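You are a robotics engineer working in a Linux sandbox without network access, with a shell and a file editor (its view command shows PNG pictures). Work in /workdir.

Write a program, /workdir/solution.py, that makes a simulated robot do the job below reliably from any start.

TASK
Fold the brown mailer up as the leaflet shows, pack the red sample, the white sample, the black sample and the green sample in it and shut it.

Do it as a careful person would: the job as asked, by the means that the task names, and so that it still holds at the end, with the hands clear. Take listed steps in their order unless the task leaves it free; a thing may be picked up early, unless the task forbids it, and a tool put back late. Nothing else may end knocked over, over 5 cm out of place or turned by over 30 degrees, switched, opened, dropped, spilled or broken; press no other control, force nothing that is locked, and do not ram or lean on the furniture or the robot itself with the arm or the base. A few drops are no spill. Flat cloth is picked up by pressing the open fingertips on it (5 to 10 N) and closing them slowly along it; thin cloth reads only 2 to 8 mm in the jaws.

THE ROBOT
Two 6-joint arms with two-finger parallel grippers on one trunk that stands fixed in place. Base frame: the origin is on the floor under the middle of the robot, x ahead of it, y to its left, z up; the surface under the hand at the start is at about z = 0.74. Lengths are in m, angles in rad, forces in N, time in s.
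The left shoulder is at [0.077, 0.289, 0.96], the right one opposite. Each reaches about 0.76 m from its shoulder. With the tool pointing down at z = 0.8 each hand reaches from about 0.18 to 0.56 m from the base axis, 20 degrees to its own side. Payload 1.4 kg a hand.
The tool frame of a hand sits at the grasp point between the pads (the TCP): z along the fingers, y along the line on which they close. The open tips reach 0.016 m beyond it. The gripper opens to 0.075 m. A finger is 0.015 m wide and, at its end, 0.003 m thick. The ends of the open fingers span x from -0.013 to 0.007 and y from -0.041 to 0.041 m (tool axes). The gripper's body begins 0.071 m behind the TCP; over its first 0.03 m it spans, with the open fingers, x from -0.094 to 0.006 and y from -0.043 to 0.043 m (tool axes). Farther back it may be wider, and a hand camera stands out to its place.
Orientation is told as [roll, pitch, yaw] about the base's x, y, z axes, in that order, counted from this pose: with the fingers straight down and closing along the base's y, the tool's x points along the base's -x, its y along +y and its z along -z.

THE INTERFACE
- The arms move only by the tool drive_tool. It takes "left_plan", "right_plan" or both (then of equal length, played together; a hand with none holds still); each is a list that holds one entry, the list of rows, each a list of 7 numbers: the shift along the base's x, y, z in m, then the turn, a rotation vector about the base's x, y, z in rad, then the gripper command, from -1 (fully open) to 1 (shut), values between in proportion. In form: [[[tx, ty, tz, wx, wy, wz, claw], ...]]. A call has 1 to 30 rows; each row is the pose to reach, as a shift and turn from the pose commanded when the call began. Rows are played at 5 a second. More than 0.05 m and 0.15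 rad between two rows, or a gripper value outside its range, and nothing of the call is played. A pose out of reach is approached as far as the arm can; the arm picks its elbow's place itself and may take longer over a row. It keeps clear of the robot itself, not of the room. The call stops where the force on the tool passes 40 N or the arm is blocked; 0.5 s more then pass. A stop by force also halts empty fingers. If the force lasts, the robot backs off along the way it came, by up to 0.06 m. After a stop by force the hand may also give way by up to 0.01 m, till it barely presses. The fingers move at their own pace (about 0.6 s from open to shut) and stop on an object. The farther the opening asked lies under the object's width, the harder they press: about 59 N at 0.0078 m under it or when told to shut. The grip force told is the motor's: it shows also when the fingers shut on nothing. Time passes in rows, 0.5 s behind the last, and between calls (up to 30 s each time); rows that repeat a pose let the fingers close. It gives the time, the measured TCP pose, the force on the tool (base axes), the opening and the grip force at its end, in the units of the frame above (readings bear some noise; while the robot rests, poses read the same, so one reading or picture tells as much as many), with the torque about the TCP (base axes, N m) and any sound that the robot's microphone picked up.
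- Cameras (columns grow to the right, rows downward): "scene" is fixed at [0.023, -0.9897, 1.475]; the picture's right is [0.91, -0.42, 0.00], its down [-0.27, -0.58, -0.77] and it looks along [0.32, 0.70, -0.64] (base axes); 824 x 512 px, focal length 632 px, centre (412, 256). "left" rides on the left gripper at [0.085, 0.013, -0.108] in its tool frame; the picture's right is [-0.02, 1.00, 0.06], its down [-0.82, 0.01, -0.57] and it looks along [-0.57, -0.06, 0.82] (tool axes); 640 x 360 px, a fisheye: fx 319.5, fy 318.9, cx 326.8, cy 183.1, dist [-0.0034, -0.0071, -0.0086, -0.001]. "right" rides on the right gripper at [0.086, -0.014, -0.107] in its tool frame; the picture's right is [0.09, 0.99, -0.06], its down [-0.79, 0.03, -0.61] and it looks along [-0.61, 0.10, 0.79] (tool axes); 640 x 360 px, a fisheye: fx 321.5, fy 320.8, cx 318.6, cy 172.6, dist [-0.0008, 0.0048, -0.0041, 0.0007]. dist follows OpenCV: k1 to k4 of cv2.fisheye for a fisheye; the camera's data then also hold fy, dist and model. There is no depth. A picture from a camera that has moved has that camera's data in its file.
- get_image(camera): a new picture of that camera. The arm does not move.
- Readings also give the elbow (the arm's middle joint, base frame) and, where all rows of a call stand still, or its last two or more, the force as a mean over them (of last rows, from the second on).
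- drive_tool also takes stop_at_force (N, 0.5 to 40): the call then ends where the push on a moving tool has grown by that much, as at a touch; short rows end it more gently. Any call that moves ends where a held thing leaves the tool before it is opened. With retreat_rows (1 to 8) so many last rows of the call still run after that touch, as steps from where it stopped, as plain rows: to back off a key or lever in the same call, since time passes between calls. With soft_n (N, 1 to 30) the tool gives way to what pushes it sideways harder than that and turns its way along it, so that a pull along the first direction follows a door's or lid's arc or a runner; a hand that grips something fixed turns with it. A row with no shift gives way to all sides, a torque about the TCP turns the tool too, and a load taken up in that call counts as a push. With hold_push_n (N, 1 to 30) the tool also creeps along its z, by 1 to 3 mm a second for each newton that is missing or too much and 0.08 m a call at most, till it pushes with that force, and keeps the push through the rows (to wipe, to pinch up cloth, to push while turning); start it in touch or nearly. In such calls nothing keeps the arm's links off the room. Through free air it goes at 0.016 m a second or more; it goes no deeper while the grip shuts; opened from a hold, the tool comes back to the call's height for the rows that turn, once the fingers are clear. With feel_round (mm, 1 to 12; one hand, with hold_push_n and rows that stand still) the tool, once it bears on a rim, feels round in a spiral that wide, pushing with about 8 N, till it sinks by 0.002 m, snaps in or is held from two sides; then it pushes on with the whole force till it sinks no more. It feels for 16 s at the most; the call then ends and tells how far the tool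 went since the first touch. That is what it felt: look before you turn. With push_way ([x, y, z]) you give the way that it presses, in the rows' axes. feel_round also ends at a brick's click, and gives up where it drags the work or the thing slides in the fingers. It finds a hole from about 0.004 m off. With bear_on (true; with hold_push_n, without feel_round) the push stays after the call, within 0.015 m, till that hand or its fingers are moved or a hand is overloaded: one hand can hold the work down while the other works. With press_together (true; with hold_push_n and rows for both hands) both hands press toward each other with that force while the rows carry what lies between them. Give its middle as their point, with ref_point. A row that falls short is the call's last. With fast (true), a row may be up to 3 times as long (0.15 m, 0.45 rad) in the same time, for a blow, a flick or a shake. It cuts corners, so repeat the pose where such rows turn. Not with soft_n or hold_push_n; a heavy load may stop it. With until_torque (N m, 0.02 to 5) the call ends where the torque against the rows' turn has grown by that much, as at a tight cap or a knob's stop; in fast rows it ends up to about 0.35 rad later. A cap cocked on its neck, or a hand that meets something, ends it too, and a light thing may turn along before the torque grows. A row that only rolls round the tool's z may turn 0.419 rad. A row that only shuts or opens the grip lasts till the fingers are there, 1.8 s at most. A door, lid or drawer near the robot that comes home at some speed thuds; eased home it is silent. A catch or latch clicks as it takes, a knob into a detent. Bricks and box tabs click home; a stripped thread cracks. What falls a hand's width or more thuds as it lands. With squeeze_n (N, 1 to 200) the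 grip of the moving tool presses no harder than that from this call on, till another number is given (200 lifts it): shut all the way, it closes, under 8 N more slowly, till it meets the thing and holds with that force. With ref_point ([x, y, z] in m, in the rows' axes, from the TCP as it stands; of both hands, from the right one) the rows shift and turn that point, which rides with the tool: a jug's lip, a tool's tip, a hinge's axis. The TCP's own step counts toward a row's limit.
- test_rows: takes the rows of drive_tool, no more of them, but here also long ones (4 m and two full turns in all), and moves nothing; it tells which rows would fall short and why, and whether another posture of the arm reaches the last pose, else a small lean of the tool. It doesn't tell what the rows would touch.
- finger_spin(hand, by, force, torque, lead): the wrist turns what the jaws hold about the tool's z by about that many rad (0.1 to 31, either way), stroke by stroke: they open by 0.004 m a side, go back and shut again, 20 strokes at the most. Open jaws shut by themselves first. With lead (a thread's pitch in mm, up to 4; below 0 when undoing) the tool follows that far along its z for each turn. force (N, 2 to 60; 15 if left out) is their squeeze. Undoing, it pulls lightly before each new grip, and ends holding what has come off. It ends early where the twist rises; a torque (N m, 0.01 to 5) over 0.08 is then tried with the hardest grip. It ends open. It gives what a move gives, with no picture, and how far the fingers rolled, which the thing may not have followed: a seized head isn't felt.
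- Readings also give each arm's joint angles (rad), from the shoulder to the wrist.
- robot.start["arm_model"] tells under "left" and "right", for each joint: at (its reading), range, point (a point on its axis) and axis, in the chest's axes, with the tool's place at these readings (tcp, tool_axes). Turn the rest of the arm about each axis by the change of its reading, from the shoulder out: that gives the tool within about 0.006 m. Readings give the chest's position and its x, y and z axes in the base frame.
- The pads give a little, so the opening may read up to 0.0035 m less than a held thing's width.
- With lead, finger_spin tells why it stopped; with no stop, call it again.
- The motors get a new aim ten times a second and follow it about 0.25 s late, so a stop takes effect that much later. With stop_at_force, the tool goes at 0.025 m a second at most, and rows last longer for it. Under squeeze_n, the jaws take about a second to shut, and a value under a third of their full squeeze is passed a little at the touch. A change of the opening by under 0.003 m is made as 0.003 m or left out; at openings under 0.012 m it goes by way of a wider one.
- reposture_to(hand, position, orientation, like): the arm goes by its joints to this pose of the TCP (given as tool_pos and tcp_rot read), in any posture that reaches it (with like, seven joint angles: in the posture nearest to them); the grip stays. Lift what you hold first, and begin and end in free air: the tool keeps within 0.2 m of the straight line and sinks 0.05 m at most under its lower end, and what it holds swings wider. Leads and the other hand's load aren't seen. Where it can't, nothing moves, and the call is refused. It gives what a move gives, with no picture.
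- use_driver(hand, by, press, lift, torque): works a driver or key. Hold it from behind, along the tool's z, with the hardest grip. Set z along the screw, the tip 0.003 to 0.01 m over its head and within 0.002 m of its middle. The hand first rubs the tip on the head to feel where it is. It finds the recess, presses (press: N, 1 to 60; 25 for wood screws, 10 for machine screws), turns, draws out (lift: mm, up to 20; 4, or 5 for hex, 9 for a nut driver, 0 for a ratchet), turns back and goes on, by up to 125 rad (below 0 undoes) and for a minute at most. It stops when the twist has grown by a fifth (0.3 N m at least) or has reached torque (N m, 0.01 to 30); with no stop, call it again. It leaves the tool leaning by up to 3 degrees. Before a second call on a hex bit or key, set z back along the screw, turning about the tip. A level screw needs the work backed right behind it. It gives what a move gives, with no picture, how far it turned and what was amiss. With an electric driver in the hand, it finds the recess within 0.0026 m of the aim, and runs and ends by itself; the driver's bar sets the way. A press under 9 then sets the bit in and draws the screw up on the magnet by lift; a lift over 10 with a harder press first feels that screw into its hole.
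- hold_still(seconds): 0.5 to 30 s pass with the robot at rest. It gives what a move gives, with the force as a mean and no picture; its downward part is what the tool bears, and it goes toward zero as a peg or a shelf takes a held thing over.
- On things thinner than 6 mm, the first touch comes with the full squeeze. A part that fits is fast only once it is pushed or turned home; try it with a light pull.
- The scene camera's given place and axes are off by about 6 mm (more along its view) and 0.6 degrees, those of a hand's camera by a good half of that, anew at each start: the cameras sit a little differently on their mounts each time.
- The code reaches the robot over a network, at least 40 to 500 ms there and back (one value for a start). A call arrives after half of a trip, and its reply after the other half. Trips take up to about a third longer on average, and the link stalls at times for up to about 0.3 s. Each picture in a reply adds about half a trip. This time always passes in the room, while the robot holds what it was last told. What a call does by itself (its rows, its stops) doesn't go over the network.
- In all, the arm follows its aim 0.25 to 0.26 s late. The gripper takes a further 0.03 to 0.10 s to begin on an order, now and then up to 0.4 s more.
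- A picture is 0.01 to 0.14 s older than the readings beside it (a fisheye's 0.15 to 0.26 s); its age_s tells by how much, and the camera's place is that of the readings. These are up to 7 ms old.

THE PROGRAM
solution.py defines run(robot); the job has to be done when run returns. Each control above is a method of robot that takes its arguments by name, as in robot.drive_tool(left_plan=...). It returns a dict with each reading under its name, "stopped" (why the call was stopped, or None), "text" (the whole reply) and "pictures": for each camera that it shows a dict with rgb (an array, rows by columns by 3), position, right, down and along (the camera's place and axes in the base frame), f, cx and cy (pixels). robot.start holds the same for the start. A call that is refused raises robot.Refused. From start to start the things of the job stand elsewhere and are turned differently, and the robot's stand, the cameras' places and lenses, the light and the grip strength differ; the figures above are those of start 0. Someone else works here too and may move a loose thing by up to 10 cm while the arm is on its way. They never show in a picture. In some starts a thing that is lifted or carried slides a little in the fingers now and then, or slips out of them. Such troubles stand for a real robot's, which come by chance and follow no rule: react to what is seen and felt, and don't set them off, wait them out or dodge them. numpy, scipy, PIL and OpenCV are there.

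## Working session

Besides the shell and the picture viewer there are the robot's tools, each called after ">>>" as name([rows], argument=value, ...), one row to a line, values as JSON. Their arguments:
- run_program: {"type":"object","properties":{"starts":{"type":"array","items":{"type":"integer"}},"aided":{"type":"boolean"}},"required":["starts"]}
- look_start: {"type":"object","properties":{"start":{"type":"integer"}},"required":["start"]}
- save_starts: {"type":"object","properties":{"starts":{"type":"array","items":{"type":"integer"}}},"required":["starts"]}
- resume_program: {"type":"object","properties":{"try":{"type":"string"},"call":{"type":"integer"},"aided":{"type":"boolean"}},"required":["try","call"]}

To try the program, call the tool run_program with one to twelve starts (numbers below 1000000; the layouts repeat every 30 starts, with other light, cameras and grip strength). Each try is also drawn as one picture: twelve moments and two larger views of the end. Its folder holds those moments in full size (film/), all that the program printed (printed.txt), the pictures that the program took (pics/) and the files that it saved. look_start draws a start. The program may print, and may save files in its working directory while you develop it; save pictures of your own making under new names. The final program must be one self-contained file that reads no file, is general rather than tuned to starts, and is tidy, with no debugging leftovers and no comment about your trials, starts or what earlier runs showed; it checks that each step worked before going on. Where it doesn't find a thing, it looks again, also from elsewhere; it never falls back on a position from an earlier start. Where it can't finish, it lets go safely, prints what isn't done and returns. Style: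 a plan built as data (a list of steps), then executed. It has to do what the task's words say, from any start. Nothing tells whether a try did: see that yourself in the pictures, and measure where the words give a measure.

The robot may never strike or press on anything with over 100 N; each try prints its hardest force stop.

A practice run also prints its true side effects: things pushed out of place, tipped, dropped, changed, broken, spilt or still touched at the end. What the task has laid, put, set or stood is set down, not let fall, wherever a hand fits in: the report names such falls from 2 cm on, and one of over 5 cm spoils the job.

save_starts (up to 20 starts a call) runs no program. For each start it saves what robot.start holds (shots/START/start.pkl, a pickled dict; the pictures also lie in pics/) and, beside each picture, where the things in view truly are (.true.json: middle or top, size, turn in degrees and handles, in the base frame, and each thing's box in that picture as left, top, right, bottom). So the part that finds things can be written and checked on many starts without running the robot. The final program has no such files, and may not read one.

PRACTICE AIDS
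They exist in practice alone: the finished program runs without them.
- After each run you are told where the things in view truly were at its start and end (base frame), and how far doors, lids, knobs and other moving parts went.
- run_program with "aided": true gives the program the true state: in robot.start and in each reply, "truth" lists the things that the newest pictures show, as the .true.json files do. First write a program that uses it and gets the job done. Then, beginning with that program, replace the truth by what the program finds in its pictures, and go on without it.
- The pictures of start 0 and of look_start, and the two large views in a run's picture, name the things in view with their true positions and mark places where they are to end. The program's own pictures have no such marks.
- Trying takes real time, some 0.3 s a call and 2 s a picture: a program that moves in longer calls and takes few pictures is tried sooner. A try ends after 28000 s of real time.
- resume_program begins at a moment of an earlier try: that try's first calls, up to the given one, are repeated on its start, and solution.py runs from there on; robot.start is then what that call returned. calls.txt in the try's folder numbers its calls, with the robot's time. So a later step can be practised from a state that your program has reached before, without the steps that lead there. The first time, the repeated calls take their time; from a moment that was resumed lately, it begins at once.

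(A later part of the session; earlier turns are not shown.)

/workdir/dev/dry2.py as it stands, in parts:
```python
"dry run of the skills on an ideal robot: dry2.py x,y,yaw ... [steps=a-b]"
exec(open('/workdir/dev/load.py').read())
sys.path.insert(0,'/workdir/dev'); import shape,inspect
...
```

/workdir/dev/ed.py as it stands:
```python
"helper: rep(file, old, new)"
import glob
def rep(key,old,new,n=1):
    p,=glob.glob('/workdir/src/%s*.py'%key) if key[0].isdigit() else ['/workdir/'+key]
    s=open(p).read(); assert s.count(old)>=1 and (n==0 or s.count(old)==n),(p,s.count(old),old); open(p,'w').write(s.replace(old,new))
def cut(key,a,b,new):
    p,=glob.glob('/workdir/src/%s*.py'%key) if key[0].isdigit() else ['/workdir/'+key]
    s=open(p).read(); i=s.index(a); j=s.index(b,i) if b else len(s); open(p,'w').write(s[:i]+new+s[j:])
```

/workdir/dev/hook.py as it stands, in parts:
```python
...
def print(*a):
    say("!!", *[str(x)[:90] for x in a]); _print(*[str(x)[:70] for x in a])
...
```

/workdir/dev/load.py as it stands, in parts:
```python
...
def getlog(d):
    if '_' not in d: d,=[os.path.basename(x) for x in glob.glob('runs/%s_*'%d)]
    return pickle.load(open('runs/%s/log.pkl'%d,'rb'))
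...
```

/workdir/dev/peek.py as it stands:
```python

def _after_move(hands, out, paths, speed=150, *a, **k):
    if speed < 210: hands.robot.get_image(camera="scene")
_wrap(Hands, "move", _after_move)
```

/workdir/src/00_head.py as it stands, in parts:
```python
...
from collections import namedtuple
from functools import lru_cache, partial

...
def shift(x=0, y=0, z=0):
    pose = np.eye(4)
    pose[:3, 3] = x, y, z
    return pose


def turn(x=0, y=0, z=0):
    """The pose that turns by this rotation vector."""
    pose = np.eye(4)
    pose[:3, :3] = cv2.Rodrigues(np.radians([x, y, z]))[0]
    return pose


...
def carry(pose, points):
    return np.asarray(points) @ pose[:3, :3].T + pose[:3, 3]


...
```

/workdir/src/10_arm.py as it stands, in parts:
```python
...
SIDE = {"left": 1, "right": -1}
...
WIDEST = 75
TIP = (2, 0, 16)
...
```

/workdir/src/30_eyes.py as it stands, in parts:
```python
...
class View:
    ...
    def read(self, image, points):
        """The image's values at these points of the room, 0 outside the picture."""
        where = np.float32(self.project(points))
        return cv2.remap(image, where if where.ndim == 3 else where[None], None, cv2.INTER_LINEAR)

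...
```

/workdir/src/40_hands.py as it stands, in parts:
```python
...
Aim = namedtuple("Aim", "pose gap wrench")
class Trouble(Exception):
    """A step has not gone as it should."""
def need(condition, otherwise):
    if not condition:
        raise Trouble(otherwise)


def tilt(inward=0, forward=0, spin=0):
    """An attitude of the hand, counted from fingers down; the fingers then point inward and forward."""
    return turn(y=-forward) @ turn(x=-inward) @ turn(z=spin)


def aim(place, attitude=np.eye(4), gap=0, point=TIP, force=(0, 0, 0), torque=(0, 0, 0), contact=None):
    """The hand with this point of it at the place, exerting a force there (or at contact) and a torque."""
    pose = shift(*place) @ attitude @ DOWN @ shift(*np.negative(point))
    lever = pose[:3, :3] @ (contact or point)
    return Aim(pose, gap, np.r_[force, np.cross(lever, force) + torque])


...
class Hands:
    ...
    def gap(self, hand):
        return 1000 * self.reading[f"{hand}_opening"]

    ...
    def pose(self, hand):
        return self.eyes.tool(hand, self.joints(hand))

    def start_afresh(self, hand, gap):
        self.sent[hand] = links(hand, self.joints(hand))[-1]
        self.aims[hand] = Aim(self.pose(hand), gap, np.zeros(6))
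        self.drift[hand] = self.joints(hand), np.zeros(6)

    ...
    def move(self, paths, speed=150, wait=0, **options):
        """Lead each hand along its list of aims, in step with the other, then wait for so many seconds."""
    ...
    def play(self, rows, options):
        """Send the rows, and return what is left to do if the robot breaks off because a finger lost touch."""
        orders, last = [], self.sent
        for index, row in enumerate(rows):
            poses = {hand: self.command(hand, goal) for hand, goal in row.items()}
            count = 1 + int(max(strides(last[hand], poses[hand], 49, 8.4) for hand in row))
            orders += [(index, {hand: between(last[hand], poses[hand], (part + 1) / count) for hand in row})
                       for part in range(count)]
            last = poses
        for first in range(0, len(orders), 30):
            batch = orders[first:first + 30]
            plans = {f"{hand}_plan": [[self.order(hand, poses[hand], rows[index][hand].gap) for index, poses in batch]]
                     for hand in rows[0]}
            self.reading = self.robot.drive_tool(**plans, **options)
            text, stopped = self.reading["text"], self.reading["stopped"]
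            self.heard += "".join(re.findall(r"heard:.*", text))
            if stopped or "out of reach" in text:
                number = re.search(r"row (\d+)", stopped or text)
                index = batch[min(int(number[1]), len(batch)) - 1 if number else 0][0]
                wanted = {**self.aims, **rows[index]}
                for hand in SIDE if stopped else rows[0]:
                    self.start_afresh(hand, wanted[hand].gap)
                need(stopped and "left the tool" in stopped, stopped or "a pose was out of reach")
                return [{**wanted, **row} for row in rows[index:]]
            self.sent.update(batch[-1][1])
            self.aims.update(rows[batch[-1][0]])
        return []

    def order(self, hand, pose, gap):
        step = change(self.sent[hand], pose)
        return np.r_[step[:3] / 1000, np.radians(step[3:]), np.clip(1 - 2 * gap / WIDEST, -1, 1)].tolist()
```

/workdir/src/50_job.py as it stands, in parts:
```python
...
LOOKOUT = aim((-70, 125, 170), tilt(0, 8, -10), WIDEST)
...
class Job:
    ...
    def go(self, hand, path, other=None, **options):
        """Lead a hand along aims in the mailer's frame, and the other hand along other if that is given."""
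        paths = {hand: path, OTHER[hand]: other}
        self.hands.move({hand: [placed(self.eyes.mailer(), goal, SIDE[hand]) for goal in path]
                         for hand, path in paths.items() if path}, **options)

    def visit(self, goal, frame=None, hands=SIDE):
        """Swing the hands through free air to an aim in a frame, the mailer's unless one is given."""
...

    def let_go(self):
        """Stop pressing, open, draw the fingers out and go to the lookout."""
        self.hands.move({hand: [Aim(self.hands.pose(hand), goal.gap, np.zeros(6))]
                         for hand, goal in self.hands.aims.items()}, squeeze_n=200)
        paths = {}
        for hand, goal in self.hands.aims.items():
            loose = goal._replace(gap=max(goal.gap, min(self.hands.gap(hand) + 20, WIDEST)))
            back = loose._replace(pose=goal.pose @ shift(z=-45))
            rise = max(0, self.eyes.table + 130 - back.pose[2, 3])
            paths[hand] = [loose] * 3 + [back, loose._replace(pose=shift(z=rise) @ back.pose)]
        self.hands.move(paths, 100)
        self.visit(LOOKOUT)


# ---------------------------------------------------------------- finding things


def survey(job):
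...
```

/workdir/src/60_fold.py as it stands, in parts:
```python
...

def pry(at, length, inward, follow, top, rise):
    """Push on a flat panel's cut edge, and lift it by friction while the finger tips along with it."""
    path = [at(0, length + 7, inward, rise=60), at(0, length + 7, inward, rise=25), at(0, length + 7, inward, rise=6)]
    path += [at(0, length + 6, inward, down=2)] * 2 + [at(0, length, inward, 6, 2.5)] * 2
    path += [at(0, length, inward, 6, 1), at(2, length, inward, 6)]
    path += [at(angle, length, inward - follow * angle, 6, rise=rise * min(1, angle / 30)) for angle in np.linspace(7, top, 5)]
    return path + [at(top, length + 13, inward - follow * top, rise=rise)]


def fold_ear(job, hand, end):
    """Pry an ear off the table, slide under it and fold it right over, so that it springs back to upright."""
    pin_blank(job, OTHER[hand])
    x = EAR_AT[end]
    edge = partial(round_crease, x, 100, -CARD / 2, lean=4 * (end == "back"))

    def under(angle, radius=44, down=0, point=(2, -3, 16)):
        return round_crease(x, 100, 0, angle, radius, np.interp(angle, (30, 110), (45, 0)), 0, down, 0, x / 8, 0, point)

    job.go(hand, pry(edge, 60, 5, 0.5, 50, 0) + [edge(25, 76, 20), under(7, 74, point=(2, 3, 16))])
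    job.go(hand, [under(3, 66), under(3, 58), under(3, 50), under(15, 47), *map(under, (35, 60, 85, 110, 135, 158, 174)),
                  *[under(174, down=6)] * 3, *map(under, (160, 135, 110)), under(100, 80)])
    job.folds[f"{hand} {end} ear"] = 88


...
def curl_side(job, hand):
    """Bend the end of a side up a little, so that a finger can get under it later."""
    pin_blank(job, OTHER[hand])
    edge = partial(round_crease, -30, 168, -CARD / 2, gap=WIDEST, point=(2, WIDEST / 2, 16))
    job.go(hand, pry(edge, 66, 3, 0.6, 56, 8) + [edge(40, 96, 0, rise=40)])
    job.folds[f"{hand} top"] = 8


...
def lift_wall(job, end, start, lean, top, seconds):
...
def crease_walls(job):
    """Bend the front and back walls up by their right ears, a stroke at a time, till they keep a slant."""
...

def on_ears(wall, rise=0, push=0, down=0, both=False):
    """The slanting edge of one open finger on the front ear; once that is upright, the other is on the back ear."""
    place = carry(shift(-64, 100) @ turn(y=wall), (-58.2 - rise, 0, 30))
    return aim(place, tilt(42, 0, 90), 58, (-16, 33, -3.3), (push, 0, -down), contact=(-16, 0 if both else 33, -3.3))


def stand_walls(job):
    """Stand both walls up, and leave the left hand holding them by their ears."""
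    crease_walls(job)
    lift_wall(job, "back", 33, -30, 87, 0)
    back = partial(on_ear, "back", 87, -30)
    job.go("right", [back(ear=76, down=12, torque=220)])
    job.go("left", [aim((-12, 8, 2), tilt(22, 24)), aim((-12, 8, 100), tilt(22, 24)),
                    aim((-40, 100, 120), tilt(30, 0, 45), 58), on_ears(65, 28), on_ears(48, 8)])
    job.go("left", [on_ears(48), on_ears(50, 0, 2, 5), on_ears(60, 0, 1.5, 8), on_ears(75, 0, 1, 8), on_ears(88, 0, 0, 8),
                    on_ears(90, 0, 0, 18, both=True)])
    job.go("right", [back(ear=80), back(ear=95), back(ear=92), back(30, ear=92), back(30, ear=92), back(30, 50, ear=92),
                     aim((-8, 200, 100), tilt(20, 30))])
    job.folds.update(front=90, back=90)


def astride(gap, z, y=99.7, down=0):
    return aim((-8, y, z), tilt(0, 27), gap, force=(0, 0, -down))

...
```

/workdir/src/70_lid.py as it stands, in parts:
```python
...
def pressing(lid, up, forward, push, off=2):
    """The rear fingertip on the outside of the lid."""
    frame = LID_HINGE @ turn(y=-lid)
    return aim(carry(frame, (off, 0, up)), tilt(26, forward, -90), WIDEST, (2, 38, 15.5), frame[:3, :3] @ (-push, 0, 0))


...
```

```bash
cd /workdir && dev/o
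```

```text
10:01
== runs/054_start7
#19 22s 0 find the mailer and the  | [418 -28 120 746] err[-1.1 -1.1 -0.3  0.4]
#53 88s 1 move samples out of the  | [418 -28 120 746] err[-1.1 -1.1 -0.3  0.4]
   fit 0.09 [372.9 -30.9  58.9]
   fit 0.15 [356.7  -8.5  42.3]
#113 162s 2 slide the mailer between | [392  -1   3 746] err[-1.  -0.9 -0.   0.4]
#131 187s 3 look at the mailer close | [392  -2   3 746] err[-0.9 -1.9  0.   0.5]
#144 209s 4 fold the left front ear | [392  -1   3 746] err[-2.4  0.3  0.   0.5] lfe89
#152 225s 5 fold the left back ear | [392  -1   3 746] err[-2.4  0.3  0.   0.5] lbe89
#157 233s 6 curl the left side | [392  -1   3 746] err[-2.4  0.3  0.   0.5] lT6
#172 257s 7 fold the right front ear | [392  -2   3 746] err[-2.1 -0.7  0.1  0.5] rfe89
   #176 stopped in row 16 (right hand): the force on the tool passed its limit at 40 N (
!! fold the right back ear: stopped in row 16 (right hand): the force on the tool passed its 
#194 297s 8 fold the right back ear | [389  10   3 746] err[-2.  -0.2  0.   0.5] rbe98
#199 305s 9 curl the right side | [389  10   3 746] err[-2.  -0.2  0.   0.5] rT7 rI5
   #248 stopped in row 17 (left hand): the held thing left the tool; the commanded pose 
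   fit 0.39 [387.9  22.5   4.1]
   fit 0.42 [387.4  23.4   3.8]
   gauge front 90 true 52.0
!! build the box: it does not look done
!! build the box: the back ear is not in the fingers
   #291 left hand out of reach, approached as far as the arm can: row 1 (row 1: the arm 
ion.py", line 1600, in carry_out
    mark(job, index); ok = _carry0(job, step); _status(job, "%d %s" % (index, step.name[:24])); mark(job, index + 1); return ok
                           ~~~~~~~^^^^^^^^^^^
  File "solution.py", line 1504, in carry_out
    job.let_go()
    ~~~~~~~~~~^^
  File "solution.py", line 868, in let_go
    self.hands.move(paths, 100)
    ~~~~~~~~~~~~~~~^^^^^^^^^^^^
  File "solution.py", line 1567, in g
    out = f(self, *a, **k); after(self, out, *a, **k); return out
  File "solution.py", line 742, in move
    rows = self.play(rows, options)
  File "solution.py", line 776, in play
    need(stopped and "left the tool" in stopped, stopped or "a pose was out of reach")
    ~~~~^^^^^^^^^^^^^^^^^^^^^^^^^^^^^^^^^^^^^^^^^^^^^^^^^^^^^^^^^^^^^^^^^^^^^^^^^^^^^^
  File "solution.py", line 663, in need
    raise Trouble(otherwise)
<run_path>.Trouble: a pose was out of reach

real 647s cpu 24s
== runs/054_start8
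#19 20s 0 find the mailer and the  | [391  -7  -2 749] err[-0.4 -0.5 -0.   1.4]
#36 54s 1 move samples out of the  | [391  -7  -2 749] err[-0.4 -0.5 -0.   1.4]
#46 64s 2 slide the mailer between | [391  -1   0 749] err[-0.9 -0.3 -0.5  1.4]
#64 88s 3 look at the mailer close | [391  -2   0 749] err[-0.8 -0.6 -0.4  1.1]
#77 108s 4 fold the left front ear | [391  -1   0 749] err[-0.8 -0.5 -0.5  1.1] lfe88
#85 124s 5 fold the left back ear | [391  -1   0 749] err[-0.8 -0.5 -0.5  1.1] lbe89
!! curl the left side: it does not look done
#105 152s 6 curl the left side | [391  -4   0 749] err[-1.  -1.1 -0.3  1.1] lT18 lI6
#120 175s 7 fold the right front ear | [391  -4   0 749] err[-1.  -1.1 -0.3  1.1] rfe89
#128 191s 8 fold the right back ear | [391  -4   0 749] err[-1.  -1.1 -0.3  1.1] rbe89
!! curl the right side: it does not look done
#148 218s 9 curl the right side | [392   1  -1 749] err[-0.3  0.2  0.2  1.1] rT17 rI5
   #203 heard: click, click
   #216 heard: click, click
   #216 stopped in row 10 (left hand): the force on the tool passed its limit at 40 N (t
!! build the box: stopped in row 10 (left hand): the force on the tool passed its limit at 40
!! build the box: the back ear is not in the fingers
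!! build the box: the back ear is not in the fingers
#241 386s 10 build the box | [392   1  -1 749] err[ 14.7 -15.8  -6.8   1.1] F90 B87 lO90 lT82 lI97 rW-15 rO90 rT94 rI86
!! Not done: build the box; set the box straight; pack the red sample; pack the white sample; pack the 
real 548s cpu 20s
```

```bash
cd /workdir && dev/tr 054_start8 85 104; dev/tr 054_start8 148 222; echo; dev/tr 054_start7 152 157;  dev/tr 054_start7 172 178; dev/tr 054_start7 199 275
```

```text
86 curl_side L -29,206,99 g75  | lI4 lT7
88 visit L -69,124,170 g75  |
91 let_go L -68,125,171 g75 R 0,-32,2 g0 F0,-1,4  |
93 let_go L -75,124,214 g75 R -4,-52,115 g20  | M(392,-3,748,0,0)
95 visit L -70,125,168 g75 R -73,-125,168 g75  |
96 visit  |
97 pin_blank R -1,-35,-4 g0 F0,0,25  |
101 curl_side L -30,205,100 g75 R -1,-32,-3 g0 F0,1,24  | lT18
103 visit L -70,126,171 g75  |

149 visit L 0,26,62 g0 R -71,-124,170 g75  |
151 visit L -70,125,169 g75  |
152 crease_wa L -16,10,1 g0 F-1,3,19 R -89,-121,109 g30  |
154 lift_wall R -94,-103,28 g2  |
156 lift_wall L -15,10,1 g0 F-1,2,16 R -70,-111,41 g2  | rfe72 F40
158 crease_wa R -81,-103,65 g30  | rfe87 F19
160 lift_wall R -62,-104,34 g2  |
162 lift_wall R -40,-112,24 g2  | rfe73 F66
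164 crease_wa R -68,-104,66 g30 F4,2,0  | rfe87 F34
166 lift_wall L -16,10,1 g0 F0,3,20 R -53,-103,36 g2  |
168 lift_wall R -31,-113,15 g2  | rfe72 F87
169 lift_wall  |
171 crease_wa R -58,-103,64 g30  | rfe88 F50
173 lift_wall R 105,-103,28 g2  |
175 lift_wall R 67,-108,46 g2  | rbe76 B51
177 crease_wa R 78,-101,65 g30  | rbe87 B21
179 lift_wall R 87,-103,40 g2 F1,-1,4  |
181 lift_wall R 45,-109,39 g2 F1,0,4  | rbe76 B74
183 crease_wa R 70,-101,70 g30  | rbe88 B32
185 lift_wall R 77,-102,44 g2  |
187 lift_wall R 35,-109,33 g2  | rbe76 B86
189 stand_wal R 32,-110,30 g2 F4,1,6  |
191 stand_wal L -54,74,67 g58 R 32,-110,30 g2 F2,2,10  |
193 stand_wal L -6,75,58 g58 F-4,1,19 R 32,-110,30 g2 F1,1,8  |
195 stand_wal R -8,-199,98 g0  | F92
197 roll_side R -7,-97,68 g73  | rT67 rI23 rO90 rbe90
199 roll_side R -6,-90,10 g33  | rI57 rT99
201 roll_side R -5,-102,11 g8  | rI110 rT70 lfe92
203 roll_side R -10,-106,-2 g9 F-1,1,22 heard: click, click | rI99 rT82
205 roll_side R -11,-74,60 g58 F2,1,17  | rT94 rI87
206 roll_side L -6,74,58 g57 F0,0,17 R -14,-75,57 g58 F2,0,24  |
208 build_box L -20,203,121 g0  |
210 roll_side L -7,93,69 g73  | lT71 lI19 lO90
212 roll_side L -6,88,10 g34  | lI58 lT98
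214 roll_side L -6,99,11 g8  | lI110 lT70
216 roll_side L -4,99,4 g9 R -8,-68,69 g58 stopped in row 10 (left hand): the force on the tool passed its limit heard: click, click | M(396,0,749,-1,1) lI98 lT83
217 let_go R -7,-70,65 g58  | M(394,1,749,-1,0)
219 let_go L -35,104,108 g29 R -14,-104,105 g75  | M(392,0,748,-1,0)
221 visit L -78,131,166 g75 R -75,-132,159 g75  |
222 visit  |


153 curl_side L -32,205,99 g75  | lT6
155 visit L -72,123,170 g75  |

173 fold_ear R 82,-173,25 g0  | rbe13
174 fold_ear R 81,-173,12 g0  |
176 fold_ear L -2,28,6 g0 R 83,-61,11 g0 stopped in row 16 (right hand): the force on the tool passed its limit | rbe170
177 let_go L 0,31,4 g0  |

200 visit L 0,28,54 g0  |
202 visit L -74,136,160 g75  |
203 crease_wa L -14,18,-1 g0 F-4,4,25 R -90,-120,107 g30  | M(393,8,746,3,0)
205 lift_wall R -94,-104,25 g2 F0,0,5  |
207 lift_wall R -71,-112,42 g2 F-1,0,5  | rfe73 F40
209 crease_wa R -81,-100,62 g30  | rfe88 F19
211 lift_wall R -73,-105,32 g2  |
213 lift_wall R -45,-112,32 g2 F0,0,5  | rfe72 F69
215 crease_wa R -69,-100,63 g30  | rfe88 F36
217 lift_wall R -60,-105,35 g2  |
219 lift_wall R -34,-113,22 g2 F-1,-1,6  | rfe72 F90
220 lift_wall  |
222 crease_wa R -56,-100,61 g30  | rfe88 F52
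224 lift_wall R 105,-104,25 g2  | rbe89
226 lift_wall R 70,-110,41 g2 F4,0,0  | rbe77 B52
228 crease_wa R 78,-99,63 g30 F4,2,-1  | rbe89 B22
230 lift_wall R 88,-105,38 g2  |
232 lift_wall R 49,-111,37 g2  | rbe78 B74
234 crease_wa R 70,-101,68 g30  | rbe89 B33
236 lift_wall R 77,-104,43 g2  |
238 lift_wall R 39,-111,30 g2 F4,0,1  | rbe77 B87
240 stand_wal R 36,-114,27 g2 F4,2,8  |
242 stand_wal L -59,82,59 g58  | F48
244 stand_wal L -46,82,52 g59 F-4,0,22 R 36,-114,27 g2 F2,-1,11  | lfe100 F59
246 stand_wal R -8,-201,97 g0  |
248 roll_side L -46,75,67 g56 R -1,-186,57 g0 stopped in row 17 (left hand): the held thing left the tool; the comma | M(395,43,755,3,4) rI9 rT13 F53 rO12 rbe95
249 roll_side L -47,78,47 g58 F-2,3,29 R -3,-79,80 g73 F-4,-2,7  | M(398,44,746,3,0) rI22 rT69 lfe96 rO72 rfe103 F50 rbe102
251 roll_side L -44,76,46 g57 F-4,0,26 R 3,-21,56 g35 F-9,5,18  | rT97 rI-4 lfe102 rO119 rfe159 rbe148 B37
253 roll_side R 5,-36,51 g0 F-6,5,14  |
255 roll_side L -48,75,46 g58 F-5,-1,26 R 1,-39,36 g0 F-8,3,32  | rT109 rO123 rI-8 lfe105 rfe166 rbe158
257 roll_side R -10,-69,70 g59 F0,-2,22  | M(402,44,746,4,0) rI-2 rT85 rfe99 rO71 rbe98
258 roll_side R -13,-70,66 g59 F-2,-1,24  |
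260 build_box L -15,206,107 g0 F4,0,-2 R -12,-71,63 g59 F-2,-3,24  | rT103 rI-4 rfe118 rO68 rbe103 lfe89 F62
262 roll_side L -11,101,48 g72  | M(402,42,746,4,0) rfe121
264 roll_side L -8,98,2 g34 F-4,1,11  | lfe115
266 roll_side L 6,123,5 g1 F0,6,6  | lfe95 rfe127 rbe106
268 roll_side L 3,126,-5 g2 F-7,3,34  | rT106 rfe130
270 roll_side L 10,81,48 g57 F4,3,23  | rfe102 lfe88 F89 B29
271 roll_side L 11,83,43 g57 F5,0,25  |
273 visit L -8,78,109 g58 R -10,-70,126 g59  | rI2 rT63 rfe96 F52 rbe98 B33
275 visit L -68,129,157 g73 R -71,-121,171 g74  |
```

```bash
cd /workdir && python - <<'E'
exec(open('dev/load.py').read())
print([e['text'][:330] for e in getlog('054_start7') if e['n']==291])
exec(open('dev/ed.py').read())
cut('40','''                wanted = {**self.aims, **rows[index]}''','''            self.sent.update''','''                return self.take_up(rows[index:], stopped)
''')
rep('40','''        """Send the rows, and return what is left to do if the robot breaks off because a finger lost touch."""''','''        """Send the rows, and return those that are left if the robot breaks off."""''')
rep('40','''    def order(self, hand, pose, gap):''','''    def take_up(self, rows, stopped):
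        """The rows to go on with after a finger has lost touch, or after a jolt while pressing."""
        holding = {hand: goal for hand, goal in self.aims.items() if hand not in rows[0]}
        for hand, goal in {**(holding if stopped else {}), **rows[0]}.items():
            self.start_afresh(hand, goal.gap)
        need(stopped, "a pose was out of reach")
        rows = [{**holding, **row} for row in rows]
        if "left the tool" not in stopped:
            hand = "left" if "left hand" in stopped else "right"
            need("force" in stopped and norm(rows[0][hand].wrench[:3]) > 3, stopped)
            rows = [{**row, hand: row[hand]._replace(wrench=0.75 * row[hand].wrench)} for row in rows]
        return [{**self.aims, **holding}] * 2 + rows

    def order(self, hand, pose, gap):''')
cut('50','    def let_go(self):','# ---------------------------------------------------------------- finding things','''    def let_go(self):
        """Stop pressing, open, draw the fingers out and go to the lookout, as far as each of that can be done."""
        paths = {}
        for hand, goal in self.hands.aims.items():
            slack = Aim(self.hands.pose(hand), goal.gap, np.zeros(6))
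            loose = slack._replace(gap=max(goal.gap, min(self.hands.gap(hand) + 20, WIDEST)))
            back = loose._replace(pose=loose.pose @ shift(z=-45))
            rise = self.eyes.table + 130 - back.pose[2, 3]
            paths[hand] = [slack] + [loose] * 3 + [back, back._replace(pose=shift(z=max(rise, 0)) @ back.pose)]
        with suppress(Trouble):
            self.hands.move(paths, 100, squeeze_n=200)
        for hand in SIDE:
            with suppress(Trouble):
                self.visit(LOOKOUT, hands=[hand])


''')
rep('00','from functools','from contextlib import suppress\nfrom functools')
cut('60','def pry(','def fold_ear','''def pry(at, length, inward, follow, top, rise):
    """Push on a flat panel's cut edge, and lift it by friction while the finger tips along with it."""
    path = [at(0, length + 7, inward, rise=height) for height in (60, 25, 10, 3)]
    path += [at(0, length + 6, inward, down=2)] * 2 + [at(0, length, inward, 6, 2.5)] * 3
    path += [at(0, length, inward, 6, 1), at(2, length, inward, 6)]
    return path + [at(angle, length, inward - follow * angle, 6, rise=rise * min(1, angle / 30))
                   for angle in np.linspace(7, top, 6)]


''')
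rep('60','[edge(25, 76, 20), under(7','[edge(50, 73, -20), edge(25, 76, 20), under(7')
rep('60','''(35, 60, 85, 110, 135, 158, 174)),
                  *[under(174, down=6)] * 3,''','''(35, 60, 85, 110, 135, 155, 166)),
                  under(172, down=3.5), *[under(174, down=6)] * 3,''')
rep('60','''    job.go(hand, pry(edge, 66, 3, 0.6, 56, 8) + [edge(40, 96, 0, rise=40)])
''','''    job.go(hand, pry(edge, 66, 6, 0.6, 62, 8), wait=1)
    job.go(hand, [edge(62, 80, -31, rise=8), edge(40, 96, 0, rise=40)])
''')
cut('60','def on_ears(','    job.go("right", [back(ear=80)','''def on_ears(wall, rise=0, push=0, down=0, both=False):
    """The slanting edge of one open finger on the front ear; once that is upright, the other is on the back ear."""
    place = carry(shift(-64, 100, rise) @ turn(y=wall), (-55, 0, 42))
    return aim(place, tilt(42, 0, 90), 37, (-16, 22, -3.3), (push, 0, -down), contact=(-16, 0 if both else 22, -3.3))


def stand_walls(job):
    """Stand both walls up, and leave the left hand holding them by their ears."""
    crease_walls(job)
    lift_wall(job, "back", 33, -30, 87, 0)
    back = partial(on_ear, "back", 87, -30)
    job.go("right", [back(ear=76, down=12, torque=220)])
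    job.go("left", [aim((-12, 8, 2), tilt(22, 24)), aim((-12, 8, 100), tilt(22, 24)), aim((-40, 100, 120), tilt(30, 0, 45), 37)])
    for push in (3, 4, 5):
        job.go("left", [on_ears(55, 35), on_ears(50, 12), on_ears(50, 4)])
        job.go("left", [on_ears(50), on_ears(51, 0, push / 2, 4), on_ears(53, 0, push, 8), on_ears(62, 0, push - 1, 8),
                        on_ears(75, 0, push - 2, 8), on_ears(88, 0, 0, 8), on_ears(90, 0, 0, 18, both=True)], wait=0.2)
        if norm(job.hands.shortfall("left")[:2]) < 14:
            break
        job.go("left", [on_ears(80), on_ears(70, 35)])
    else:
        raise Trouble("the front wall does not come up")
''')
rep('40','''    def start_afresh(''','''    def shortfall(self, hand):
        return carry(self.aims[hand].pose, TIP) - carry(self.pose(hand), TIP)

    def start_afresh(''')
E
python dev/dry2.py 390,0,0 374,60,0 steps=3-10; dev/build dev/peek.py
```

```text
['time_s: 477.1\nleft_tool_pos: [0.3839, 0.0232, 0.7739]\nleft_tcp_rot: [-0.618, -0.599, 0.167]\nleft_ft_force: [0.8, 0.4, 1.1]\nleft_moment: [-0.07, -0.01, -0.05]\nleft_opening: 0.0201\nleft_grip_force: 0.1\nleft_joint angles: [0.611, 0.55, 0.0, 2.356, -0.593, 1.48, 0.623]\nleft_elbow: [0.1891, 0.2089, 1.1852]\nleft hand out of reach, app']Traceback (most recent call last):
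  File "/workdir/dev/dry2.py", line 55, in <module>
    st.act(j,*st.arguments)
    ~~~~~~^^^^^^^^^^^^^^^^^
  File "/workdir/src/60_fold.py", line 168, in build_box
    stand_walls(job)
    ~~~~~~~~~~~^^^^^
  File "/workdir/src/60_fold.py", line 129, in stand_walls
    raise Trouble("the front wall does not come up")
Trouble: the front wall does not come up
```

>>> run_program(starts=[8,7], aided=true)

```text
start 8: the program ran to its end; ended at 348 s after 208 calls; force stops 1, the hardest at 40 N; side effects: none; picture: runs/055_start8/film.png
truly, at the start (base frame, m): brown mailer middle [0.391, -0.007, 0.748], turned -92.0 degrees; red sample middle [0.28, 0.346, 0.756], turned 0.0 degrees; brown mailer inside top [0.395, -0.007, 0.75], turned -92.0 degrees; white sample middle [0.41, -0.377, 0.756], turned -148.0 degrees; black sample middle [0.283, -0.264, 0.756], turned 177.0 degrees; green sample middle [0.507, 0.285, 0.756], turned -67.0 degrees; brown mailer left front ear middle [0.302, 0.125, 0.748], turned to -0.0 degrees (shut 90.0, open 0.0); brown mailer right front ear middle [0.293, -0.132, 0.748], turned to -0.0 degrees (shut 90.0, open 0.0); brown mailer right outer wall middle [0.387, -0.142, 0.748], turned to 0.0 degrees (shut 90.0, open 0.0); brown mailer right wall top middle [0.386, -0.176, 0.748], turned to 0.0 degrees (shut 90.0, open 0.0); brown mailer left outer wall middle [0.396, 0.128, 0.748], turned to 0.0 degrees (shut 90.0, open 0.0); brown mailer left wall top middle [0.397, 0.163, 0.748], turned to 0.0 degrees (shut 90.0, open 0.0); brown mailer right inner wall middle [0.385, -0.211, 0.748], turned to 0.0 degrees (shut 90.0, open 0.0); brown mailer left inner wall middle [0.398, 0.197, 0.748], turned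 to 0.0 degrees (shut 90.0, open 0.0); brown mailer front wall middle [0.296, -0.003, 0.748], turned to 0.0 degrees (shut 90.0, open 0.0); brown mailer right back ear middle [0.481, -0.138, 0.748], turned to 0.0 degrees (shut 90.0, open 0.0)
truly, at the end (base frame, m): brown mailer middle [0.386, -0.012, 0.748], turned -92.0 degrees; red sample middle [0.28, 0.346, 0.756], turned 0.0 degrees; brown mailer inside top [0.39, -0.012, 0.75], turned -92.0 degrees; white sample middle [0.41, -0.377, 0.756], turned -148.0 degrees; black sample middle [0.27, -0.299, 0.756], turned 177.0 degrees; green sample middle [0.507, 0.285, 0.756], turned -67.0 degrees; brown mailer right wall top middle [0.383, -0.112, 0.811], turned to 91.0 degrees (shut 90.0, open 0.0); brown mailer right front ear middle [0.347, -0.111, 0.78], turned to 89.5 degrees (shut 90.0, open 0.0); brown mailer right outer wall middle [0.383, -0.116, 0.78], turned to 89.5 degrees (shut 90.0, open 0.0); brown mailer right inner wall middle [0.383, -0.109, 0.78], turned to 88.4 degrees (shut 90.0, open 0.0); brown mailer left front ear middle [0.352, 0.089, 0.78], turned to 88.8 degrees (shut 90.0, open 0.0); brown mailer right lid wing middle [0.481, -0.13, 0.868], turned to -1.4 degrees (shut 90.0, open 0.0); brown mailer left lid wing middle [0.486, 0.101, 0.868], turned to 0.0 degrees (shut 90.0, open 0.0); brown mailer front wall middle [0.321, -0.011, 0.78], turned to 87.3 degrees (shut 90.0, open 0.0); brown mailer left back ear middle [0.426, 0.087, 0.781], turned to 88.7 degrees (shut 90.0, open 0.0); brown mailer left inner wall middle [0.391, 0.189, 0.762], turned to 6.2 degrees (shut 90.0, open 0.0)
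truly, parts that move: brown mailer left front ear turns from 90 (shut) to 0 (open) degrees: -0 at the start, -0 to 91.5 on the way, 88.8 at the end; brown mailer right front ear turns from 90 (shut) to 0 (open) degrees: -0 at the start, -0 to 90.2 on the way, 89.5 at the end; brown mailer right outer wall turns from 90 (shut) to 0 (open) degrees: 0 at the start, 0 to 90.4 on the way, 89.5 at the end; brown mailer right wall top turns from 90 (shut) to 0 (open) degrees: 0 at the start, 0 to 98.6 on the way, 91 at the end; brown mailer left outer wall turns from 90 (shut) to 0 (open) degrees: 0 at the start, 0 to 0.2 on the way, 0 at the end; brown mailer left wall top turns from 90 (shut) to 0 (open) degrees: 0 at the start, 0 to 39.9 on the way, 15.7 at the end; brown mailer right inner wall turns from 90 (shut) to 0 (open) degrees: 0 at the start, 0 to 109.3 on the way, 88.4 at the end; brown mailer left inner wall turns from 90 (shut) to 0 (open) degrees: 0 at the start, 0 to 22.1 on the way, 6.2 at the end
build the box: stopped in row 15 (left hand): the force on the tool pa
build the box: the back ear is not in the fingers
build the box: the back ear is not in the fingers
Not done: build the box; set the box straight; pack the red sample; pack the whi

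start 7: the program ran to its end; ended at 577 s after 378 calls; force stops 1, the hardest at 40 N; side effects: none; picture: runs/055_start7/film.png
truly, at the start (base frame, m): brown mailer middle [0.419, -0.027, 0.746], turned 30.0 degrees; red sample middle [0.522, 0.307, 0.754], turned 15.0 degrees; brown mailer inside top [0.417, -0.024, 0.748], turned 30.0 degrees; white sample middle [0.377, -0.329, 0.754], turned -123.0 degrees; black sample middle [0.479, -0.343, 0.754], turned 32.0 degrees; green sample middle [0.321, 0.362, 0.754], turned 27.0 degrees; brown mailer lid middle [0.325, 0.137, 0.746], turned to -0.0 degrees (shut 90.0, open 0.0); brown mailer back wall middle [0.371, 0.056, 0.746], turned to -0.0 degrees (shut 90.0, open 0.0); brown mailer left lid wing middle [0.224, 0.081, 0.746], turned to 0.0 degrees (shut 90.0, open 0.0); brown mailer tuck flap middle [0.28, 0.216, 0.746], turned to -0.0 degrees (shut 90.0, open 0.0); brown mailer left back ear middle [0.261, -0.009, 0.746], turned to 0.0 degrees (shut 90.0, open 0.0); brown mailer right lid wing middle [0.424, 0.196, 0.746], turned to 0.0 degrees (shut 90.0, open 0.0); brown mailer right back ear middle [0.484, 0.119, 0.746], turned to 0.0 degrees (shut 90.0, open 0.0); brown mailer left outer wall middle [0.302, -0.094, 0.746], turned to 0.0 degrees (shut 90.0, open 0.0); brown mailer left wall top middle [0.272, -0.112, 0.746], turned to 0.0 degrees (shut 90.0, open 0.0); brown mailer right outer wall middle [0.536, 0.04, 0.746], turned to 0.0 degrees (shut 90.0, open 0.0)
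truly, at the end (base frame, m): brown mailer middle [0.395, -0.003, 0.746], turned -90.0 degrees; red sample middle [0.415, 0.211, 0.754], turned 94.0 degrees; brown mailer inside top [0.399, -0.003, 0.748], turned -90.0 degrees; white sample middle [0.372, -0.387, 0.754], turned -124.0 degrees; black sample middle [0.479, -0.343, 0.754], turned 32.0 degrees; green sample middle [0.321, 0.362, 0.754], turned 27.0 degrees; brown mailer right wall top middle [0.396, -0.103, 0.809], turned to 93.2 degrees (shut 90.0, open 0.0); brown mailer left wall top middle [0.395, 0.097, 0.809], turned to 93.3 degrees (shut 90.0, open 0.0); brown mailer right lid wing middle [0.463, -0.118, 0.873], turned to -1.4 degrees (shut 90.0, open 0.0); brown mailer left lid wing middle [0.462, 0.113, 0.873], turned to -1.4 degrees (shut 90.0, open 0.0); brown mailer right outer wall middle [0.396, -0.107, 0.778], turned to 89.6 degrees (shut 90.0, open 0.0); brown mailer right inner wall middle [0.396, -0.1, 0.778], turned to 86.2 degrees (shut 90.0, open 0.0); brown mailer left outer wall middle [0.395, 0.1, 0.778], turned to 89.6 degrees (shut 90.0, open 0.0); brown mailer left inner wall middle [0.395, 0.093, 0.778], turned to 86.1 degrees (shut 90.0, open 0.0); brown mailer right back ear middle [0.431, -0.103, 0.777], turned to 89.6 degrees (shut 90.0, open 0.0); brown mailer front wall middle [0.331, -0.004, 0.778], turned to 89.5 degrees (shut 90.0, open 0.0)
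truly, parts that move: brown mailer lid turns from 90 (shut) to 0 (open) degrees: -0 at the start, -1.4 to -0 on the way, -1.3 at the end; brown mailer back wall turns from 90 (shut) to 0 (open) degrees: -0 at the start, -0 to 89.4 on the way, 89.4 at the end; brown mailer left lid wing turns from 90 (shut) to 0 (open) degrees: 0 at the start, -1.4 to 0.1 on the way, -1.4 at the end; brown mailer tuck flap turns from 90 (shut) to 0 (open) degrees: -0 at the start, -0 to -0 on the way, 0 at the end; brown mailer left back ear turns from 90 (shut) to 0 (open) degrees: 0 at the start, 0 to 91 on the way, 89.7 at the end; brown mailer right lid wing turns from 90 (shut) to 0 (open) degrees: 0 at the start, -1.4 to 0.1 on the way, -1.4 at the end; brown mailer right back ear turns from 90 (shut) to 0 (open) degrees: 0 at the start, 0 to 90.5 on the way, 89.6 at the end; brown mailer left outer wall turns from 90 (shut) to 0 (open) degrees: 0 at the start, 0 to 90.4 on the way, 89.6 at the end
pack the red sample: the red sample is not in the fingers
pack the red sample: the red sample is not in the fingers
pack the red sample: the red sample is not in the fingers
Not done: pack the red sample; pack the white sample; pack the black sample; pac
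```

```bash
cd /workdir && dev/o
```

```text
10:20
== runs/055_start7
#19 21s 0 find the mailer and the  | [418 -28 120 746] err[-1.2 -1.1 -0.3  0.4]
#53 81s 1 move samples out of the  | [418 -28 120 746] err[-1.2 -1.1 -0.3  0.4]
   fit 0.08 [372.  -31.3  59.2]
   fit 0.15 [357.3 -10.4  43.9]
#123 164s 2 slide the mailer between | [392   0   1 746] err[-1.1 -0.  -0.4  0.4]
#141 189s 3 look at the mailer close | [392  -1   1 747] err[-0.6 -0.9 -0.4  0.7]
#154 212s 4 fold the left front ear | [392   0   1 747] err[-1.4  0.1 -0.3  0.7] lfe89
#162 228s 5 fold the left back ear | [392   0   1 747] err[-2.4  0.1 -0.3  0.7] lbe89
   gauge left top 22 true 15.4
#169 239s 6 curl the left side | [392   0   1 747] err[-2.4  0.1 -0.3  0.7] lT15 lI6
#184 264s 7 fold the right front ear | [392  -1   1 747] err[-2.3 -0.7 -0.2  0.7] rfe89
#192 281s 8 fold the right back ear | [392  -1   1 747] err[-2.3 -1.7 -0.2  0.7] rbe89
#199 292s 9 curl the right side | [392  -1   1 747] err[-2.3 -1.7 -0.2  0.7] rT16 rI7
   #256 heard: click, click
   #269 heard: click, click
   #269 stopped in row 11 (left hand): the force on the tool passed its limit at 40 N (t
#280 446s 10 build the box | [394  -5   0 747] err[-1.1 -1.9  0.1  0.7] F90 lO90 lT93 lI86 rO90 rT93 rI86
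#280 446s 11 set the box straight | [394  -5   0 747] err[-1.1 -1.9  0.1  0.7]
!! pack the red sample: the red sample is not in the fingers
!! pack the red sample: the red sample is not in the fingers
!! pack the red sample: the red sample is not in the fingers
#378 577s 12 pack the red sample | [394  -5   0 747] err[-1.1 -1.9  0.1  0.7] B89
!! Not done: pack the red sample; pack the white sample; pack the black sample; pack the green sample; 
real 737s cpu 24s
== runs/055_start8
#19 20s 0 find the mailer and the  | [391  -7  -2 749] err[-0.3 -0.5  0.   1.3]
#36 53s 1 move samples out of the  | [391  -7  -2 749] err[-0.3 -0.5  0.   1.3]
#46 62s 2 slide the mailer between | [391  -2  -1 749] err[-1.1 -0.9  0.3  1.3]
#64 86s 3 look at the mailer close | [391  -2  -1 749] err[-1.  -1.   0.3  1. ]
#77 107s 4 fold the left front ear | [391  -2  -1 749] err[-0.9  0.  -0.7  1. ] lfe89
#85 124s 5 fold the left back ear | [391  -2  -1 749] err[-0.9  0.  -0.7  1. ] lbe89
#92 134s 6 curl the left side | [391  -2  -1 749] err[-0.9  0.  -0.7  1. ] lT16 lI6
#107 158s 7 fold the right front ear | [391  -3  -1 749] err[-0.6 -0.6  0.4  1. ] rfe89
#115 175s 8 fold the right back ear | [391  -3  -1 749] err[-0.6 -0.6  0.4  1. ] rbe89
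   gauge right top 22 true 15.2
#122 185s 9 curl the right side | [391  -3  -1 749] err[-0.6 -0.6  0.4  1. ] rT15 rI7
   #179 heard: click, click
   #186 stopped in row 15 (left hand): the force on the tool passed its limit at 40 N (t
!! build the box: stopped in row 15 (left hand): the force on the tool passed its limit at 40
!! build the box: the back ear is not in the fingers
!! build the box: the back ear is not in the fingers
#208 348s 10 build the box | [391  -3  -1 749] err[5.4 9.4 1.4 1. ] F87 B85 LID-23 rO90 rT91 rI88
!! Not done: build the box; set the box straight; pack the red sample; pack the white sample; pack the 
real 474s cpu 17s
```

```bash
cd /workdir && dev/tr 055_start8 160 188; dev/tr 055_start7 240 325; dev/pics 055_start7 277-280 304-320 raw
```

```text
161 lift_wall L -15,9,1 g0 F-1,3,20 R 36,-108,33 g2  | rbe76 B86
163 stand_wal R 34,-110,29 g2 F2,2,6  |
165 stand_wal L -40,100,120 g37 R 34,-109,29 g2 F0,-1,10  |
167 stand_wal L -46,74,71 g37  |
169 stand_wal L -1,76,55 g37 F-2,1,20  |
171 stand_wal R -10,-201,100 g0  | lbe90 F88
173 roll_side R -8,-96,66 g72  | rT71 rI23 rO90 rbe90
175 roll_side R -7,-90,7 g33  | rI58 rT99
177 roll_side R -7,-101,8 g8  | rI109 rT71
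179 roll_side R -12,-105,-2 g9 F-2,1,22 heard: click, click | rI99 rT82
181 roll_side R -12,-74,60 g58 F-1,0,17  | rT95 rI86
182 roll_side R -14,-76,56 g58 F-1,-1,24  |
184 build_box L -18,202,120 g0  |
186 roll_side L -6,239,3 g0 R -8,-68,71 g58 stopped in row 15 (left hand): the force on the tool passed its limit  |
187 let_go L -14,274,116 g20 R -15,-105,104 g75  | M(387,-5,748,-2,0)

240 stand_wal R 33,-112,32 g2 F-2,0,12  |
242 stand_wal L -40,101,120 g37  |
244 stand_wal L -46,73,72 g37 R 33,-112,32 g2 F-1,1,9  |
246 stand_wal L -1,76,53 g37 F-2,0,19  |
248 stand_wal R -8,-201,100 g0  | F90
250 roll_side R -7,-96,66 g73  | rT71 rI22 rO90 rfe90 rbe90
252 roll_side R -5,-90,11 g33  | rI57 rT99
254 roll_side R -5,-101,12 g9  | rI110 rT70
256 roll_side R -10,-107,-1 g9 F-2,0,22 heard: click, click | rI97 rT84
258 roll_side R -11,-76,61 g58 F-5,-2,20  | rT95 rI86
259 roll_side R -12,-77,59 g58 F-2,-1,25  |
261 build_box L -18,201,121 g0  |
263 roll_side L -8,96,66 g73  | lT72 lI21 lO90
265 roll_side L -7,89,9 g32  | lI60 lT98
267 roll_side L -6,100,10 g8  | lI110 lT70
269 roll_side L -4,96,4 g9 R -8,-67,73 g58 stopped in row 11 (left hand): the force on the tool passed its limit heard: click, click | M(397,-3,747,0,1) lI98 lT82
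270 roll_side L -11,99,-1 g9 F0,-3,18 R -10,-75,54 g58 F-5,-1,29  |
272 roll_side L -23,80,56 g58 F0,0,26  | lT94 lI86
273 roll_side  |
275 visit L -18,77,122 g58 R -15,-79,108 g58  | M(395,-3,746,0,0)
277 visit L -77,131,165 g73 R -73,-133,157 g73  |
281 visit L -141,282,178 g73 R -137,-275,170 g73  |
282 move_samp L 56,388,55 g73  |
285 take L 58,386,0 g73  |
287 take L 58,385,0 g42  | red(457,381,754,14,0)
289 move_samp L -10,220,26 g42  | red(385,222,781,90,1) B89
291 put L -9,220,-1 g42 F-1,0,4 R -137,-275,170 g73  | red(385,222,754,90,1)
293 put L -7,217,54 g75  |
296 move_samp L -142,281,178 g75  |
298 visit L -78,130,166 g75 R -74,-132,157 g73  |
302 visit L -141,282,178 g75 R -137,-273,171 g73  |
303 pack L -24,234,54 g75  |
306 take L -6,226,15 g75 F-3,1,8  | red(404,216,758,97,7)
308 take L -23,232,1 g0  | red(408,218,754,98,0)
310 let_go L -58,236,110 g20 R -144,-281,203 g73  |
312 visit L -78,131,165 g75  |
313 visit R -73,-131,158 g73  |
314 visit  |
318 visit L -141,283,179 g75 R -137,-274,170 g73  |
322 visit L -78,130,165 g75 R -73,-131,158 g73  |
```

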